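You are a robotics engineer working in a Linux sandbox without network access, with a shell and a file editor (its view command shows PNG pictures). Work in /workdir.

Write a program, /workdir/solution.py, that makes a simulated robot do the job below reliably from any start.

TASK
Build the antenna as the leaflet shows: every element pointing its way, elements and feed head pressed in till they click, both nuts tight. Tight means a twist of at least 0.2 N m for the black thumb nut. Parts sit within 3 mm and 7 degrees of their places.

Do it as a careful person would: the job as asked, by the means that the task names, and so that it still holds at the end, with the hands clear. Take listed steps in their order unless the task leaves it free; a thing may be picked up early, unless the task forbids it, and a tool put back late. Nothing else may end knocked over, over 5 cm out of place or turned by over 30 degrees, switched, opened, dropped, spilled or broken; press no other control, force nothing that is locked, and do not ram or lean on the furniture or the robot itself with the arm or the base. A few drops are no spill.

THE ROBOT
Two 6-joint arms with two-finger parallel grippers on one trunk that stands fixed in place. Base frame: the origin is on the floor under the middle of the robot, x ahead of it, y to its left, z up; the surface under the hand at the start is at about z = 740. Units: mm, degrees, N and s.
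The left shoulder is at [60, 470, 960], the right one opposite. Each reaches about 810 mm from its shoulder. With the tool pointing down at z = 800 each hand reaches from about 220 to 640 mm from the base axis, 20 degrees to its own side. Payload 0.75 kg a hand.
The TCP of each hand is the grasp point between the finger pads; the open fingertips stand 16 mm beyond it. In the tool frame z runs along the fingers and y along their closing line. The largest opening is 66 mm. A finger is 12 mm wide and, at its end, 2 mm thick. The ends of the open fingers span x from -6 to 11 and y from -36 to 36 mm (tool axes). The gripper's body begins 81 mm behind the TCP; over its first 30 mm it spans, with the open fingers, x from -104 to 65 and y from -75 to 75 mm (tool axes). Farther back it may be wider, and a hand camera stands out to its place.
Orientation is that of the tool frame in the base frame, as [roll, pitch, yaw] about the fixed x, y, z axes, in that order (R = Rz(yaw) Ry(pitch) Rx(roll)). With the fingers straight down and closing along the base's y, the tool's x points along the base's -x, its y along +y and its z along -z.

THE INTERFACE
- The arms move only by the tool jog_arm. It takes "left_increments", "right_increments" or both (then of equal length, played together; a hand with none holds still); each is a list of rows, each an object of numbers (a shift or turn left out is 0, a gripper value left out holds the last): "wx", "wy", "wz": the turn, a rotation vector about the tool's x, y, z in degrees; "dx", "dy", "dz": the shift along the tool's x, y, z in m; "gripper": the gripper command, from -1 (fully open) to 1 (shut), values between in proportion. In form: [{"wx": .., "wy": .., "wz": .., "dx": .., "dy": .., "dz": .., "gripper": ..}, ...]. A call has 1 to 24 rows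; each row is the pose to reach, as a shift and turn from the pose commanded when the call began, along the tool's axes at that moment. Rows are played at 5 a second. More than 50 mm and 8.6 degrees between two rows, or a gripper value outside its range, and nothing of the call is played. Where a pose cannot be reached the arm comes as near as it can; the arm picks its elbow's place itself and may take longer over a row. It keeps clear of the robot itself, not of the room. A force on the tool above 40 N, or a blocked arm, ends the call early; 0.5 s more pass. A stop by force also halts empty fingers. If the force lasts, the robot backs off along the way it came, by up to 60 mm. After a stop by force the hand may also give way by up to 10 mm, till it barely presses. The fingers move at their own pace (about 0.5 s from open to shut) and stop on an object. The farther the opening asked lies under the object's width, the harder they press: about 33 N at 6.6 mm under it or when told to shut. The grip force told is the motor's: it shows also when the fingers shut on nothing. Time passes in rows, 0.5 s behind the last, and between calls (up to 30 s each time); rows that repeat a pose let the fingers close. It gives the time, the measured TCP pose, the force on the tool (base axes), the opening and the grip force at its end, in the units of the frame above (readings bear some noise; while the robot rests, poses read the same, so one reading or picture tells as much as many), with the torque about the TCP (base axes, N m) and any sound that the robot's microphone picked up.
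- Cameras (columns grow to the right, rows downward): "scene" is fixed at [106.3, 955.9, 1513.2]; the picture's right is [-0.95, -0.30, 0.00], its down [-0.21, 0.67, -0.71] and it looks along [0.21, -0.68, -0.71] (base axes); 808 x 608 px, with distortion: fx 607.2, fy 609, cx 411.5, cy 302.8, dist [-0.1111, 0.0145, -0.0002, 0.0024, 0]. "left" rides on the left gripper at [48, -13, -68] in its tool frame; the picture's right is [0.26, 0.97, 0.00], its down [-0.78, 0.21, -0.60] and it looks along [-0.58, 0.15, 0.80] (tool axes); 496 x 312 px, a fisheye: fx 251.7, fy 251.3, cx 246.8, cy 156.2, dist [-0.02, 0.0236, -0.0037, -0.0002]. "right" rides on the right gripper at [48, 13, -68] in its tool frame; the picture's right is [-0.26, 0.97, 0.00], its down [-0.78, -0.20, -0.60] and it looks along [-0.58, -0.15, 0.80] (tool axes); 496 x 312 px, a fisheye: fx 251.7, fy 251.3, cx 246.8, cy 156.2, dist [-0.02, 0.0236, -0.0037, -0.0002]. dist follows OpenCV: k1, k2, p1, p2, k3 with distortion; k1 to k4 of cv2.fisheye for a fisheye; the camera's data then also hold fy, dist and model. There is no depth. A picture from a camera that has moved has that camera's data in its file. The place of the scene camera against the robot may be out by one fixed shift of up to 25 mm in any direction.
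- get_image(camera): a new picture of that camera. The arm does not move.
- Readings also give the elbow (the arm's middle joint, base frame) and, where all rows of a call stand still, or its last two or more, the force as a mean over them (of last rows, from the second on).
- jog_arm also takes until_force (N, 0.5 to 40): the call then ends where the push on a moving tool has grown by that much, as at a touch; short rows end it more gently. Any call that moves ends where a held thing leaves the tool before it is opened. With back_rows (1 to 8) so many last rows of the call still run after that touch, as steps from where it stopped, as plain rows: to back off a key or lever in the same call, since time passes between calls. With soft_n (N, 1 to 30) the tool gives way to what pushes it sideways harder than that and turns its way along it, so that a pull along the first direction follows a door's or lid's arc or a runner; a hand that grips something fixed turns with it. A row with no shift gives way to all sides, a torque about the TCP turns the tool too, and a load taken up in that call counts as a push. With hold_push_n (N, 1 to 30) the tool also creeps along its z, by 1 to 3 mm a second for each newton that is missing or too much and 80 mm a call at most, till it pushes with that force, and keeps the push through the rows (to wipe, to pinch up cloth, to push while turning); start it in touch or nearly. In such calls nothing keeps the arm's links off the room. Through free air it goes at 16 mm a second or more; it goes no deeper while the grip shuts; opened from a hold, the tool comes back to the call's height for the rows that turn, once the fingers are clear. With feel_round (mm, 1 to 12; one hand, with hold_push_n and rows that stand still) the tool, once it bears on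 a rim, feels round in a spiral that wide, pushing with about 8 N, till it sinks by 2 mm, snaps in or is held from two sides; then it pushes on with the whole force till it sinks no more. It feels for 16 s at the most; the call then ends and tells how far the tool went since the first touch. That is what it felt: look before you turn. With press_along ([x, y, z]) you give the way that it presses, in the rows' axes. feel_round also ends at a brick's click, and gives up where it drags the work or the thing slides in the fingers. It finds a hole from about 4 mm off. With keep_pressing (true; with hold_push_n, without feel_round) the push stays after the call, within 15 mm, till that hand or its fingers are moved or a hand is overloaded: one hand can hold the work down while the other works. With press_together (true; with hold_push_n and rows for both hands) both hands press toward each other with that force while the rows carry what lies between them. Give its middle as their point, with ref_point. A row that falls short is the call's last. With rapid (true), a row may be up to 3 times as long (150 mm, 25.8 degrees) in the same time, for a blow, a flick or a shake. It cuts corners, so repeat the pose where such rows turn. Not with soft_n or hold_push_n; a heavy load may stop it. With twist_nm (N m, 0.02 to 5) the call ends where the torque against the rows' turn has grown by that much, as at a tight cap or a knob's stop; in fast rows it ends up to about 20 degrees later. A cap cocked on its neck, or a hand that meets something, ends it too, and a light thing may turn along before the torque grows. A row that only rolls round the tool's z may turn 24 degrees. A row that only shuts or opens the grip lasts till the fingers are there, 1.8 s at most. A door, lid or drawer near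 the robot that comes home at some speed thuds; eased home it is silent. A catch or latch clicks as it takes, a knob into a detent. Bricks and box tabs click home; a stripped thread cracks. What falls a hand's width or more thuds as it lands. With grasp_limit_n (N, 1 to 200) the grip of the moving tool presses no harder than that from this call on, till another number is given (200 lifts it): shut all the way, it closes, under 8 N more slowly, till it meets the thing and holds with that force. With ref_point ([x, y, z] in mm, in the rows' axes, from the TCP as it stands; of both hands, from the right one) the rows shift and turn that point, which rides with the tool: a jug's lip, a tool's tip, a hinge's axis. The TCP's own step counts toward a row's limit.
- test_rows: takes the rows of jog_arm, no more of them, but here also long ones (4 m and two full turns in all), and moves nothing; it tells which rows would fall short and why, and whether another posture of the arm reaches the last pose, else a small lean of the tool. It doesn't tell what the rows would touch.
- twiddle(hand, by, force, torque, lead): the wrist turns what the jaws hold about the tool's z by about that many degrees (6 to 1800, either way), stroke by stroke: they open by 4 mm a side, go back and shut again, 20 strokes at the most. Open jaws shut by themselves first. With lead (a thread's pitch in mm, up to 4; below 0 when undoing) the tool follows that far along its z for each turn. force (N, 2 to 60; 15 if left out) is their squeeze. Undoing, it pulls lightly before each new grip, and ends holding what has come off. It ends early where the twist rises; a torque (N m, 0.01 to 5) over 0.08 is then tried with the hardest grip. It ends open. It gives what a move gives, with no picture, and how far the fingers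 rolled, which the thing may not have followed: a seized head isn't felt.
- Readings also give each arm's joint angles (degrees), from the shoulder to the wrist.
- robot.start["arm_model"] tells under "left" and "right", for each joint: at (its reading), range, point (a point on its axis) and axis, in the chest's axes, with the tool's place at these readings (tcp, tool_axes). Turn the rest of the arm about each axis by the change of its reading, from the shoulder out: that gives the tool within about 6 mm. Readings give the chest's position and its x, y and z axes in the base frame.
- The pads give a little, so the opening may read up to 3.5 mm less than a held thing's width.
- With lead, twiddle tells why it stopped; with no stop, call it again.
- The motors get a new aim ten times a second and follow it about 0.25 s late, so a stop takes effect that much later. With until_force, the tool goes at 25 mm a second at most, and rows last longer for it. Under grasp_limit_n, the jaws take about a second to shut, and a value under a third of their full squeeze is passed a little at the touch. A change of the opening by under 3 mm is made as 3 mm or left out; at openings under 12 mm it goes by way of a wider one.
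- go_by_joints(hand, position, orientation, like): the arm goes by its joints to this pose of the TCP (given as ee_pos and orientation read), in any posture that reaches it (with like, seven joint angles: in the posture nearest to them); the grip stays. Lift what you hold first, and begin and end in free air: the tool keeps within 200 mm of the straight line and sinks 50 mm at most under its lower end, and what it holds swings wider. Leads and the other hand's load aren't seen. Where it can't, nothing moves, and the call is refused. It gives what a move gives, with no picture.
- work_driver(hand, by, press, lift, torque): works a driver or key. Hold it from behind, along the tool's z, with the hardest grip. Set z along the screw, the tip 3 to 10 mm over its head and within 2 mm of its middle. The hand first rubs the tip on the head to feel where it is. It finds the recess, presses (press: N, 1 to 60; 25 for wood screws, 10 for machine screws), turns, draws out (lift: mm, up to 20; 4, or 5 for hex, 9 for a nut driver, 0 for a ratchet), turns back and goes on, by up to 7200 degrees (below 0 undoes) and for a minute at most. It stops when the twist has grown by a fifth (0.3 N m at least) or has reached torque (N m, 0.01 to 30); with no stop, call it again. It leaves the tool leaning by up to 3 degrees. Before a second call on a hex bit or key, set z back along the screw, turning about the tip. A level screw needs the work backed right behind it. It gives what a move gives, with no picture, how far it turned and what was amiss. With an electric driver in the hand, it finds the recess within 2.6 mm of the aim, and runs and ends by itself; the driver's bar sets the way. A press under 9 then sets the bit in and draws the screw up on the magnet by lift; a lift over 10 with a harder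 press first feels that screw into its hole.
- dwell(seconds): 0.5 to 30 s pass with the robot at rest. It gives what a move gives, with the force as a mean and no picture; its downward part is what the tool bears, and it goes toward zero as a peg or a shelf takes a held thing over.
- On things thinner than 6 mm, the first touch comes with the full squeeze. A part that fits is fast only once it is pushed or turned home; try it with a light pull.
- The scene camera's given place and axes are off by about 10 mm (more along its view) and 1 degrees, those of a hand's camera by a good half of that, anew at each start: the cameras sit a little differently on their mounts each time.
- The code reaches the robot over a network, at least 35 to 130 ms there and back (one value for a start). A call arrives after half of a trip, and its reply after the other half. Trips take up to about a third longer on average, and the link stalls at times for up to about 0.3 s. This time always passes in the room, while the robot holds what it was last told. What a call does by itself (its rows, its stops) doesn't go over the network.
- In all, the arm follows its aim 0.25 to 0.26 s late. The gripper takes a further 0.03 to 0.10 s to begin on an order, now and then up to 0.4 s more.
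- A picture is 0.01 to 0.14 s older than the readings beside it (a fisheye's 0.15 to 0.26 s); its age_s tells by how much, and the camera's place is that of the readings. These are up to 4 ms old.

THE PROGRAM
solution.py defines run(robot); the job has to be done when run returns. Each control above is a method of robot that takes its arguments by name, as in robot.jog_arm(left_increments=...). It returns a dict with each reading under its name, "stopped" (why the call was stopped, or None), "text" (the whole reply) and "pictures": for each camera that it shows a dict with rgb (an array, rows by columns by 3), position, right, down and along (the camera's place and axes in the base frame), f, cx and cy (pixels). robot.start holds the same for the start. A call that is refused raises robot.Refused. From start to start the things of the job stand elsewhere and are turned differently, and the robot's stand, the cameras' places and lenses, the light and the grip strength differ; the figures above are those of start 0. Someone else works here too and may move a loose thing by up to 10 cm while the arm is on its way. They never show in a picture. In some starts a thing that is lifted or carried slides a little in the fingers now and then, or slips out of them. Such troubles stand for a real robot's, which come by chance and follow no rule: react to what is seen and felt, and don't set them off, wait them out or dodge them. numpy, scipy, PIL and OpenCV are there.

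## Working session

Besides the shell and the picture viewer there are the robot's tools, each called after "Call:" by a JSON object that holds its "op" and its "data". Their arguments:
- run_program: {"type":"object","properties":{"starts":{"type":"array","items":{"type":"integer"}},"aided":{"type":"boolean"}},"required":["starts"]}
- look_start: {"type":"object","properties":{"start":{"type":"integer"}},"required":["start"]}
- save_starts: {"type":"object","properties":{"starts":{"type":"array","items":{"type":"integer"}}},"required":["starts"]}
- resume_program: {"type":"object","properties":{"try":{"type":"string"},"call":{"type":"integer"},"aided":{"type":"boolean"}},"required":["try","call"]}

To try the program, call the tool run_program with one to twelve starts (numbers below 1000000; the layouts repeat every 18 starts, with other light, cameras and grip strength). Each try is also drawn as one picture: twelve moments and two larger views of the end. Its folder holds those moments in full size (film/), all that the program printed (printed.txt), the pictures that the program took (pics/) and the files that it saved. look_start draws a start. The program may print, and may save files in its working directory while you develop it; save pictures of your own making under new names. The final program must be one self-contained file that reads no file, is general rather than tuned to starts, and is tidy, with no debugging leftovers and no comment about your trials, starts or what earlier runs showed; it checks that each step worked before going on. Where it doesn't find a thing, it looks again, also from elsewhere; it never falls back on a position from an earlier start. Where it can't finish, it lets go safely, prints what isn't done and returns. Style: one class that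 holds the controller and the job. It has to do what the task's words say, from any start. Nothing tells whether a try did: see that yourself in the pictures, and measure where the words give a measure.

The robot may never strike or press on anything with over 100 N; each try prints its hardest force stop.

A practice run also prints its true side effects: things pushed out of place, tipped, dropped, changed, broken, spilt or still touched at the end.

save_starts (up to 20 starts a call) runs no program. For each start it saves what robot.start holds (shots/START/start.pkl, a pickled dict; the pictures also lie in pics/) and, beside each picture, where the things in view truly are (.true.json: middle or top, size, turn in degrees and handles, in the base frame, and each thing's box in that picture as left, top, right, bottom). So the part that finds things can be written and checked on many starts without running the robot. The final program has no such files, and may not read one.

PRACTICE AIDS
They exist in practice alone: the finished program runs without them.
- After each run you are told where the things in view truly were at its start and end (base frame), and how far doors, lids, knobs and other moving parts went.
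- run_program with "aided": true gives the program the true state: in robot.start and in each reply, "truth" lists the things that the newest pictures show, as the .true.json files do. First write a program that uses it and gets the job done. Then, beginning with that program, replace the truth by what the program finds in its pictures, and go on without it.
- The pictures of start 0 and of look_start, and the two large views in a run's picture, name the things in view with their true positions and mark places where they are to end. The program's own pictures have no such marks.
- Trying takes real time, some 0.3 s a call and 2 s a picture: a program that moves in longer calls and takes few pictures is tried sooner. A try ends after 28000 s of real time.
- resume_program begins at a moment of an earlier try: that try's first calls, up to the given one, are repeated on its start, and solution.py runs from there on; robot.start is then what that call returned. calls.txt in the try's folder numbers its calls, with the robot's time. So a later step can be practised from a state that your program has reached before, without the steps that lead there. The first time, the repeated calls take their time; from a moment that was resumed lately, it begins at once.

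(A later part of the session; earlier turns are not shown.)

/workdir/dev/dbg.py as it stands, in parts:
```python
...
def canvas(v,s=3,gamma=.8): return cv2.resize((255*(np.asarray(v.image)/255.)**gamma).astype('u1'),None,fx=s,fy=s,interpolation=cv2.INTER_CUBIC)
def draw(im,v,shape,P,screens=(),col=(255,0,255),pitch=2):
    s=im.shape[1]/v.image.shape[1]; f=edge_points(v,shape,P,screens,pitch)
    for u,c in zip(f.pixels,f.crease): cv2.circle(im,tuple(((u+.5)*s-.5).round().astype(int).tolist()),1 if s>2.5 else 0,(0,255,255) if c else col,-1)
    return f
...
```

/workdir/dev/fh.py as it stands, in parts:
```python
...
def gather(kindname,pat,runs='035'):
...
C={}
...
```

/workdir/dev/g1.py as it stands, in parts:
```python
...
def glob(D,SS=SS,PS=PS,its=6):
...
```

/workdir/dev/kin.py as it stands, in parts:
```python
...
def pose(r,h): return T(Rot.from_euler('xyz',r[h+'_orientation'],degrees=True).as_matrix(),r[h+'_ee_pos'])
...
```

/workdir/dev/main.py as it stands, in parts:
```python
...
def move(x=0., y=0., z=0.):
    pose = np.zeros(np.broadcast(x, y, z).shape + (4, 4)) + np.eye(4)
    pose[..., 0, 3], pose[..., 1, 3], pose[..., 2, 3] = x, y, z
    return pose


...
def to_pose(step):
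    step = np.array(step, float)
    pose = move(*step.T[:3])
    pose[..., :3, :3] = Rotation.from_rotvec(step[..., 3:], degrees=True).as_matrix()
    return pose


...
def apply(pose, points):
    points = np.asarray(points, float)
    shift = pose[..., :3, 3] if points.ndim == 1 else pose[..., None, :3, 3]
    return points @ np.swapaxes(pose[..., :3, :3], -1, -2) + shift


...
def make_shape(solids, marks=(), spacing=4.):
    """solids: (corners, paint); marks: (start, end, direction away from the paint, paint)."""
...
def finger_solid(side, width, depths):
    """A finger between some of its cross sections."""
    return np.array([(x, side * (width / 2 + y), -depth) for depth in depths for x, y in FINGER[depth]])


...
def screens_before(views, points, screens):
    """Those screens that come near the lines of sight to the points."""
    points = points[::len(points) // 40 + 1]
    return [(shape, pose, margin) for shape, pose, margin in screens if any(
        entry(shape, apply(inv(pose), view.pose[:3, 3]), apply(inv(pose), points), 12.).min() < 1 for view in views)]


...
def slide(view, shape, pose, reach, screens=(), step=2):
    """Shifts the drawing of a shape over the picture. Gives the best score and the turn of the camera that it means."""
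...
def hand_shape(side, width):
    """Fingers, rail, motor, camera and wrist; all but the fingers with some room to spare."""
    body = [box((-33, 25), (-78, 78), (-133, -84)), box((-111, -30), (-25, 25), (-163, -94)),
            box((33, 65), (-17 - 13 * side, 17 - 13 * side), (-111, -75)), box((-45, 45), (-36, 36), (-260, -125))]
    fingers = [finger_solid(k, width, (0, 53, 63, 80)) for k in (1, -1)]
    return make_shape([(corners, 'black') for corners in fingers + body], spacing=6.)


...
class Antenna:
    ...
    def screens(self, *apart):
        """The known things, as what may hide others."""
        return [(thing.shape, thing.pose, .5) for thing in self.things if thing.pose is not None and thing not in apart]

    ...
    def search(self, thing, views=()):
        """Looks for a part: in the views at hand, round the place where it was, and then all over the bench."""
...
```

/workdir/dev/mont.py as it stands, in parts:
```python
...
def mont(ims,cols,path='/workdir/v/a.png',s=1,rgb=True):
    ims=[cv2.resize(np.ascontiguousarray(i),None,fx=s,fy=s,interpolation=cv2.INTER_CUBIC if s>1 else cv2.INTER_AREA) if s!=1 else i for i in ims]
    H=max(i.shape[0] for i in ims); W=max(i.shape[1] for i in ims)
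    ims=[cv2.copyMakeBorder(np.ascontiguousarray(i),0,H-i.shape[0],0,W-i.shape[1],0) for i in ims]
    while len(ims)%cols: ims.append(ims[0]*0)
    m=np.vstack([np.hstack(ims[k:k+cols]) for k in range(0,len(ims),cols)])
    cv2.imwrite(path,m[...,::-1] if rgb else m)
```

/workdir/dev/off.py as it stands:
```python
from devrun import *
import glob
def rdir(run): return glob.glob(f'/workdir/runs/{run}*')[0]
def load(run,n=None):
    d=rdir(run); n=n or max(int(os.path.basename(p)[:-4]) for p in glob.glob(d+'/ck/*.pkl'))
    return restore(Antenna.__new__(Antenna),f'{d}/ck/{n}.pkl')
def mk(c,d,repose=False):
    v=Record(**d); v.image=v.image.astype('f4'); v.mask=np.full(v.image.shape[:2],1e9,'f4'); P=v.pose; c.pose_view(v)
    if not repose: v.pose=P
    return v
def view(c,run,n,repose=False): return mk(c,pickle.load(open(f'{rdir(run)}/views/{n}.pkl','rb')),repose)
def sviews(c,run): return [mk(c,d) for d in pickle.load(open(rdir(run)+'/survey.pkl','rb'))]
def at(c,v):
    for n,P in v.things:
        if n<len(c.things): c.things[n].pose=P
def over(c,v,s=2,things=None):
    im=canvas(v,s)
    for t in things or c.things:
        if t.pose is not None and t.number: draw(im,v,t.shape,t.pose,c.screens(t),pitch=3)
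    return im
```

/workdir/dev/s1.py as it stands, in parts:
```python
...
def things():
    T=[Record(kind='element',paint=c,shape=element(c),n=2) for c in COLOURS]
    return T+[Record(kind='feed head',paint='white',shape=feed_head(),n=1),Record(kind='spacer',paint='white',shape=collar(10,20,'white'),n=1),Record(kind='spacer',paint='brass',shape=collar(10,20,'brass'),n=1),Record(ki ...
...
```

View /workdir/v/a.png

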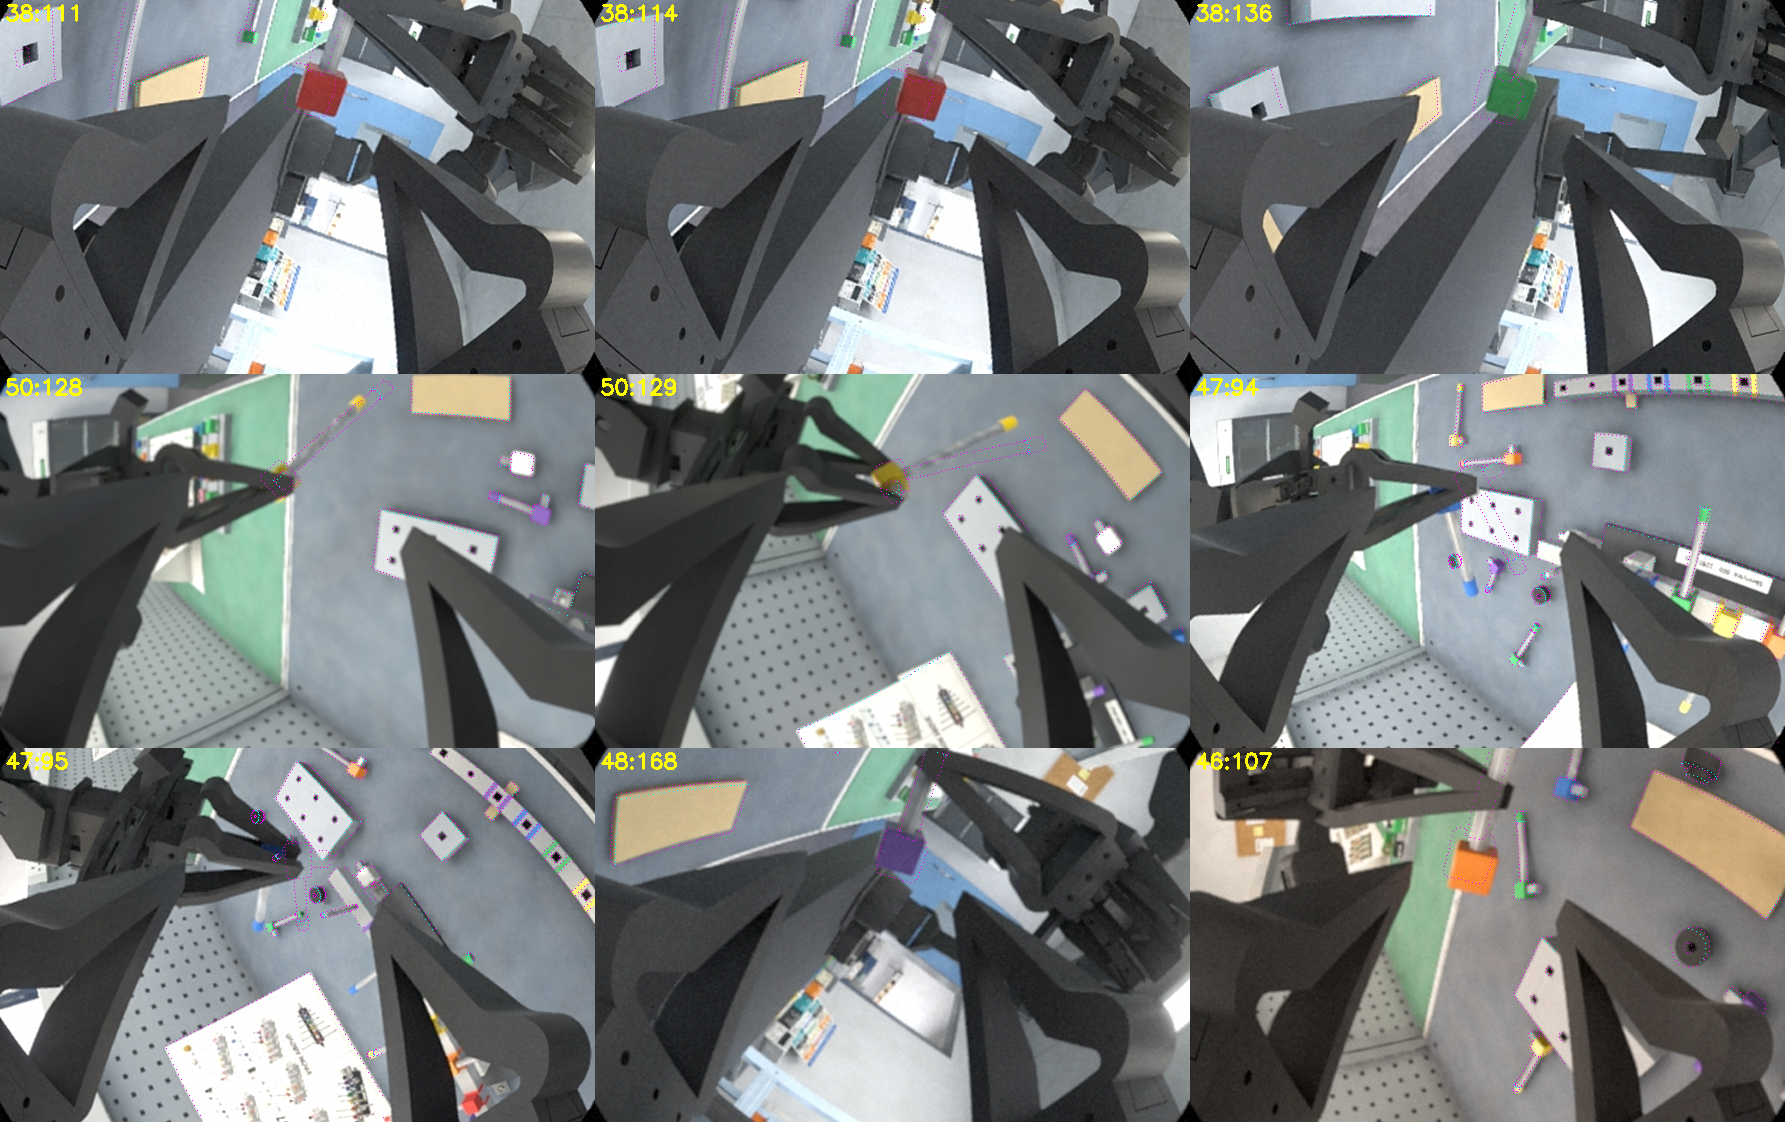

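```bash
cd /workdir/dev; export OMP_NUM_THREADS=1 OPENBLAS_NUM_THREADS=1; cat > oth.py <<'E'
from fh import *
def oitem(run,n,k):
    c=C.get(run) or load(run); C[run]=c; v=view(c,run,n); at(c,v); t=c.things[k]
    H,op=v.arms[v.side>0]
    return v,t,t.pose,screens_before([v],apply(t.pose,t.shape.cloud),c.screens(t)+[(hand_shape(-v.side,round(op)),H,.5)]),H
if __name__=='__main__':
    G=[g for r in ('033','034','035') for g in gather('element','load other',r) if not (g[0][-2:] in('50','47') and g[1]>88)]
    print(len(G)); I=[oitem(*g) for g in G]
    def sc(name,f):
        R=[f(*i) for i in I]; s=np.array([r.score for r in R]); d=np.array([gap(i[2],r.pose) for i,r in zip(I,R)])
        print(name,np.percentile(s,(5,10,20,50,80)).round(2),s.mean().round(3),np.percentile(d,(50,90,97),axis=0).T.round(1).tolist(),flush=True); return R
    def plain(sp,re=(8,5,3,2,1.5)): return lambda v,t,P,s,H: fit([v],t.shape,P,sp,s,re,about=H)
    def slid(sp,reach=14):
        def f(v,t,P,s,H):
            S=slide(v,t.shape,P,reach,s)[1]; mid=P[:3,3]; sh=apply(v.pose@S@inv(v.pose),mid)-mid
            return max((fit([v],t.shape,Q,sp,s,re,about=H) for Q,re in ((P,(8,5,3,2,1.5)),(move(*sh)@P,(5,3,2,1.5)))),key=merit)
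        return f
    A=sc('now',plain([2,1.2,1.2,5,4,.25]))
    sc('3',plain([3,3,3,5,4,.25])); sc('3 z2',plain([3,3,3,5,4,2])); sc('3 r12',plain([3,3,3,5,4,.25],(12,8,5,3,2,1.5)))
    B=sc('slid',slid([2,1.2,1.2,5,4,.25])); sc('slid z2',slid([2,1.2,1.2,5,4,2])); sc('slid 2 z1',slid([2,2,2,5,4,1]))
    for g,a,b,i in zip(G,A,B,I):
        if a.score<.55: print(g,'%.2f %.2f'%(a.score,b.score),st(inv(i[2])@b.pose))
E
python3 oth.py 2>&1 | tail -40
```

```text
298
now [0.48 0.61 0.7  0.79 0.85] 0.757 [[1.4, 2.7, 3.5], [1.2, 3.3, 4.3]]
3 [0.52 0.65 0.72 0.8  0.86] 0.771 [[1.7, 3.0, 3.7], [1.1, 3.4, 5.0]]
3 z2 [0.51 0.65 0.73 0.8  0.87] 0.774 [[1.7, 3.0, 3.7], [1.1, 3.3, 5.3]]
3 r12 [0.59 0.67 0.74 0.8  0.86] 0.784 [[1.7, 3.3, 5.0], [1.2, 3.7, 5.7]]
slid [0.64 0.69 0.73 0.8  0.86] 0.787 [[1.6, 3.1, 5.0], [1.2, 3.4, 4.5]]
slid z2 [0.65 0.7  0.74 0.81 0.87] 0.795 [[1.6, 3.2, 4.9], [1.2, 3.3, 4.7]]
slid 2 z1 [0.65 0.7  0.75 0.81 0.87] 0.797 [[1.6, 3.2, 5.2], [1.1, 3.3, 5.1]]
('033_start19', 69, 10) 0.33 0.90 [-0.9, 2.8, -1.3, 4.4, 0.4, 0.7]
('033_start20', 49, 6) 0.47 0.65 [-3.4, 2.0, 3.7, -2.7, 0.1, -1.8]
('033_start20', 52, 6) 0.46 0.64 [-5.9, -0.1, -1.0, -2.6, -0.6, -0.6]
('033_start20', 53, 6) 0.54 0.88 [-5.7, -2.1, 2.4, 1.9, -0.2, -0.9]
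('033_start20', 56, 6) 0.54 0.86 [-2.1, 2.3, 0.4, -0.3, 0.2, 0.7]
('033_start20', 62, 9) 0.23 0.69 [1.9, -4.6, 0.0, -2.9, -0.8, 1.4]
('033_start20', 71, 11) 0.17 0.66 [2.0, -4.3, -0.6, -2.2, -1.3, 0.4]
('033_start20', 74, 11) 0.20 0.66 [1.7, -4.5, -1.4, -4.0, -2.3, 0.3]
('035_start38', 51, 7) 0.52 0.62 [-4.2, 1.6, 2.5, -2.8, -0.0, -1.5]
('035_start38', 111, 3) 0.28 0.89 [1.6, -4.6, -0.0, -0.4, 0.0, -0.1]
('035_start38', 114, 3) 0.29 0.83 [2.7, -5.0, -0.3, -0.2, -0.1, 0.5]
('035_start38', 115, 3) 0.50 0.50 [2.0, -3.4, -0.8, 0.1, -0.8, 3.1]
('035_start38', 136, 9) 0.22 0.76 [3.5, -5.1, -0.8, -3.1, -0.8, 0.6]
('035_start43', 50, 6) 0.16 0.19 [0.1, 1.0, -0.1, -0.3, -0.1, 0.0]
('035_start43', 106, 10) 0.10 0.10 [0.0, 1.4, 0.0, 0.2, -0.0, -1.3]
('035_start46', 103, 4) 0.50 0.82 [-3.4, 3.2, -1.8, -1.0, 0.0, -1.1]
('035_start46', 107, 4) 0.48 0.83 [-4.2, -2.6, 1.8, 0.2, 0.6, 1.1]
('035_start48', 48, 6) 0.53 0.69 [0.1, -0.2, -2.1, 0.9, 0.2, -0.8]
('035_start48', 58, 8) 0.47 0.75 [-1.0, -0.7, -2.4, 0.8, 0.0, -0.6]
('035_start48', 61, 8) 0.48 0.74 [-0.8, -1.2, -3.9, 2.1, 0.1, -0.5]
('035_start48', 138, 5) 0.50 0.82 [-1.1, 1.5, -1.9, -1.3, 0.2, -2.6]
('035_start48', 168, 12) 0.43 0.54 [2.5, 1.4, -0.9, -1.9, 0.5, -0.3]
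('035_start51', 76, 9) 0.29 0.29 [-2.4, 0.0, 1.0, 0.3, 1.3, 0.1]
```

```bash
cd /workdir/dev; export OMP_NUM_THREADS=1 OPENBLAS_NUM_THREADS=1; cat > exa.py <<'E'
from fh import *
def exs(runs):
    out=[]
    for f in sorted(glob.glob(f'/workdir/runs/{runs}_*/notes.txt')):
        run=f.split('/')[-2]; k=None
        for l in open(f):
            m=re.search(r'route (\w+ [a-z ]+)(\d+)',l)
            if m: k=int(m[2])
            m=re.search(r'v(\d+) examine (\[.*?\]).*best ([\d.]+)',l)
            if m: out.append((run,int(m[1]),k,np.array(eval(m[2])),float(m[3])))
    return out
def eitem(run,n,k):
    c=C.get(run) or load(run); C[run]=c; V=[view(c,run,m) for m in (n-1,n)]; at(c,V[1]); t=c.things[k]; H,op=V[1].arms[V[1].side>0]
    return c,V,t,H,op
def fingers(op): return make_shape([(finger_solid(k,op,(0,53)),'black') for k in (1,-1)])
if __name__=='__main__':
    ims=[]
    for run,n,k,d,b in exs('035'):
        if k==19: continue
        c,V,t,H,op=eitem(run,n,k); F=fingers(op); scr=[(t.shape,t.pose@to_pose(d),.5)]
        r=fit(V,F,H,[3,3,3,1,1,1],scr,(10,6,3,2,1.5)); s=[fit([v],F,H,[3,3,3,1,1,1],scr,(10,6,3,2,1.5)) for v in V]
        G=inv(t.pose)@H
        print(run[-2:],n,k,'ex',d[:3].tolist(),b,'hand %.2f/%d'%(r.score,r.count),(inv(t.pose)[:3,:3]@(r.pose[:3,3]-H[:3,3])).round(1).tolist(),st(inv(H)@r.pose)[3:],'single %.2f %.2f'%(s[0].score,s[1].score))
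        if len(ims)<6:
            for v in V:
                im=canvas(v,2); draw(im,v,F,r.pose,scr,pitch=3); ims.append(im[60:400,200:800])
    mont(ims,3)
E
python3 exa.py 2>&1 | tail -40
```

```text
38 53 7 ex [0.6, 5.0, 3.2] 0.57 hand 0.41/168 [0.3, 2.0, 0.3] [0.1, -0.1, 0.3] single 0.52 0.40
38 58 7 ex [-4.4, -1.7, -3.2] 0.73 hand 0.49/173 [0.6, -1.6, -2.0] [0.2, 0.6, -0.1] single 0.57 0.50
38 113 3 ex [-1.5, 0.5, -0.9] 0.71 hand 0.50/166 [-2.0, -0.3, -1.5] [0.4, 0.8, 0.0] single 0.50 0.48
38 123 5 ex [-1.9, 1.0, -3.5] 0.71 hand 0.45/163 [-0.8, 2.7, -1.8] [0.2, 0.6, 0.0] single 0.59 0.47
38 138 9 ex [2.8, -0.9, 1.7] 0.71 hand 0.49/165 [2.0, -0.3, 1.5] [0.3, 0.8, 0.0] single 0.48 0.50
42 81 13 ex [-3.5, -6.6, 4.0] 0.75 hand 0.39/180 [-2.9, 1.2, 3.1] [-0.1, 0.6, -0.2] single 0.51 0.38
42 122 3 ex [1.4, -0.2, 1.9] 0.73 hand 0.36/190 [-0.8, -0.9, -1.1] [-0.3, 0.1, 0.6] single 0.39 0.37
42 159 12 ex [0.4, -0.8, -2.3] 0.69 hand 0.38/198 [-0.5, -1.1, -0.6] [-0.2, 0.5, 0.4] single 0.35 0.44
43 52 6 ex [7.5, 53.1, -0.1] 0.5 hand 0.42/174 [1.1, 2.2, -1.6] [0.0, 0.7, 0.2] single 0.52 0.38
43 56 6 ex [-1.8, -0.2, -7.2] 0.61 hand 0.45/173 [-2.0, -1.8, -0.7] [0.1, 0.7, 0.5] single 0.58 0.41
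43 88 8 ex [-1.5, -0.5, -1.3] 0.68 hand 0.44/161 [-2.3, -2.2, -0.8] [0.2, 0.6, 0.4] single 0.59 0.42
43 92 8 ex [0.1, 0.1, 0.2] 0.64 hand 0.44/172 [-2.0, -1.5, -0.9] [-0.1, 0.4, 0.6] single 0.56 0.39
43 96 8 ex [-0.2, -0.2, -0.1] 0.67 hand 0.42/161 [-2.1, -2.1, -1.3] [-0.2, 0.4, 0.6] single 0.54 0.43
43 100 8 ex [-0.2, -0.5, 0.0] 0.73 hand 0.42/170 [-2.4, -2.0, -0.7] [0.2, 0.4, 0.4] single 0.56 0.42
43 108 10 ex [9.4, 27.7, -0.7] 0.61 hand 0.45/186 [1.7, 0.2, 1.5] [0.2, 0.6, 0.4] single 0.59 0.41
46 105 4 ex [0.1, 3.7, 0.3] 0.68 hand 0.38/176 [0.0, 2.5, -2.7] [0.2, 0.6, 0.4] single 0.50 0.34
46 109 4 ex [-4.9, -4.9, 1.1] 0.53 hand 0.36/185 [-3.8, -0.9, -0.5] [-0.1, 0.5, -0.1] single 0.47 0.38
47 78 10 ex [0.8, -0.3, 1.7] 0.71 hand 0.40/204 [-0.3, -1.2, -1.8] [0.2, 0.5, -0.2] single 0.42 0.42
47 82 10 ex [0.5, -0.6, 0.7] 0.76 hand 0.43/192 [-0.6, -0.6, -1.7] [0.2, 0.8, 0.0] single 0.47 0.41
47 88 10 ex [0.4, 0.1, 15.8] 0.53 hand 0.40/212 [2.6, -0.3, -0.4] [0.2, 0.7, 0.3] single 0.43 0.41
47 95 10 ex [0.9, -1.0, 13.4] 0.44 hand 0.39/214 [1.6, 1.1, -0.5] [0.5, 0.7, -0.0] single 0.42 0.38
48 37 2 ex [-0.6, 0.5, -2.4] 0.75 hand 0.39/203 [0.9, 1.6, 0.9] [0.0, 0.7, 0.5] single 0.43 0.38
48 50 6 ex [-1.0, 1.6, 1.3] 0.66 hand 0.37/186 [0.0, -1.2, 1.1] [0.0, 0.7, 0.7] single 0.49 0.35
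48 60 8 ex [-0.9, 0.2, 1.6] 0.67 hand 0.38/200 [0.3, -0.9, 1.0] [0.1, 0.6, 0.7] single 0.47 0.35
48 65 8 ex [-0.3, -0.1, -2.8] 0.73 hand 0.37/183 [-1.3, -1.3, -0.9] [-0.2, 0.3, 0.1] single 0.37 0.35
48 140 5 ex [-1.1, 0.6, 1.2] 0.65 hand 0.38/195 [0.7, -0.2, 2.3] [-0.4, 0.6, 0.6] single 0.47 0.33
48 170 12 ex [3.1, 2.5, -2.6] 0.75 hand 0.42/192 [2.9, 1.5, -2.9] [-0.3, 0.5, 0.1] single 0.51 0.42
50 99 17 ex [-0.5, -0.2, 0.7] 0.77 hand 0.33/190 [0.5, -0.1, -1.3] [-0.2, 0.1, 0.6] single 0.36 0.31
50 115 2 ex [-0.2, 0.2, 2.7] 0.69 hand 0.39/173 [-0.9, -1.4, -1.2] [-0.0, 0.6, 0.0] single 0.45 0.38
50 129 7 ex [-5.1, 3.0, -0.3] 0.36 hand 0.34/206 [-1.2, 2.3, 1.7] [-0.4, 0.3, 0.2] single 0.37 0.40
50 141 7 ex [2.4, -1.1, 1.8] 0.61 hand 0.40/191 [0.3, -0.2, 0.3] [-0.3, 0.5, 0.3] single 0.50 0.34
50 153 8 ex [-0.3, 0.6, -0.3] 0.57 hand 0.38/192 [0.0, -1.1, 0.0] [-0.1, 0.3, 0.3] single 0.47 0.40
51 75 9 ex [1.9, 0.7, 8.9] 0.4 hand 0.40/178 [-2.8, -2.4, -0.4] [0.2, 0.4, 0.2] single 0.46 0.37
51 81 9 ex [3.5, 0.4, -0.1] 0.72 hand 0.44/180 [2.4, 2.9, -1.4] [0.1, 0.5, 0.5] single 0.49 0.39
51 85 9 ex [-1.5, -0.3, 13.6] 0.63 hand 0.39/177 [1.1, 1.6, -2.2] [-0.1, 0.4, 0.6] single 0.47 0.40
51 91 9 ex [7.2, 0.3, 11.7] 0.58 hand 0.39/179 [1.9, 3.1, -3.0] [-0.3, 0.2, 0.4] single 0.44 0.35
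51 103 8 ex [-6.3, -1.2, -1.7] 0.77 hand 0.42/203 [-2.8, -2.4, -0.4] [0.2, 0.3, 0.3] single 0.46 0.44
52 58 7 ex [2.0, 0.9, 0.6] 0.38 hand 0.34/191 [1.4, 0.3, -2.5] [0.0, 0.5, 0.2] single 0.46 0.40
```

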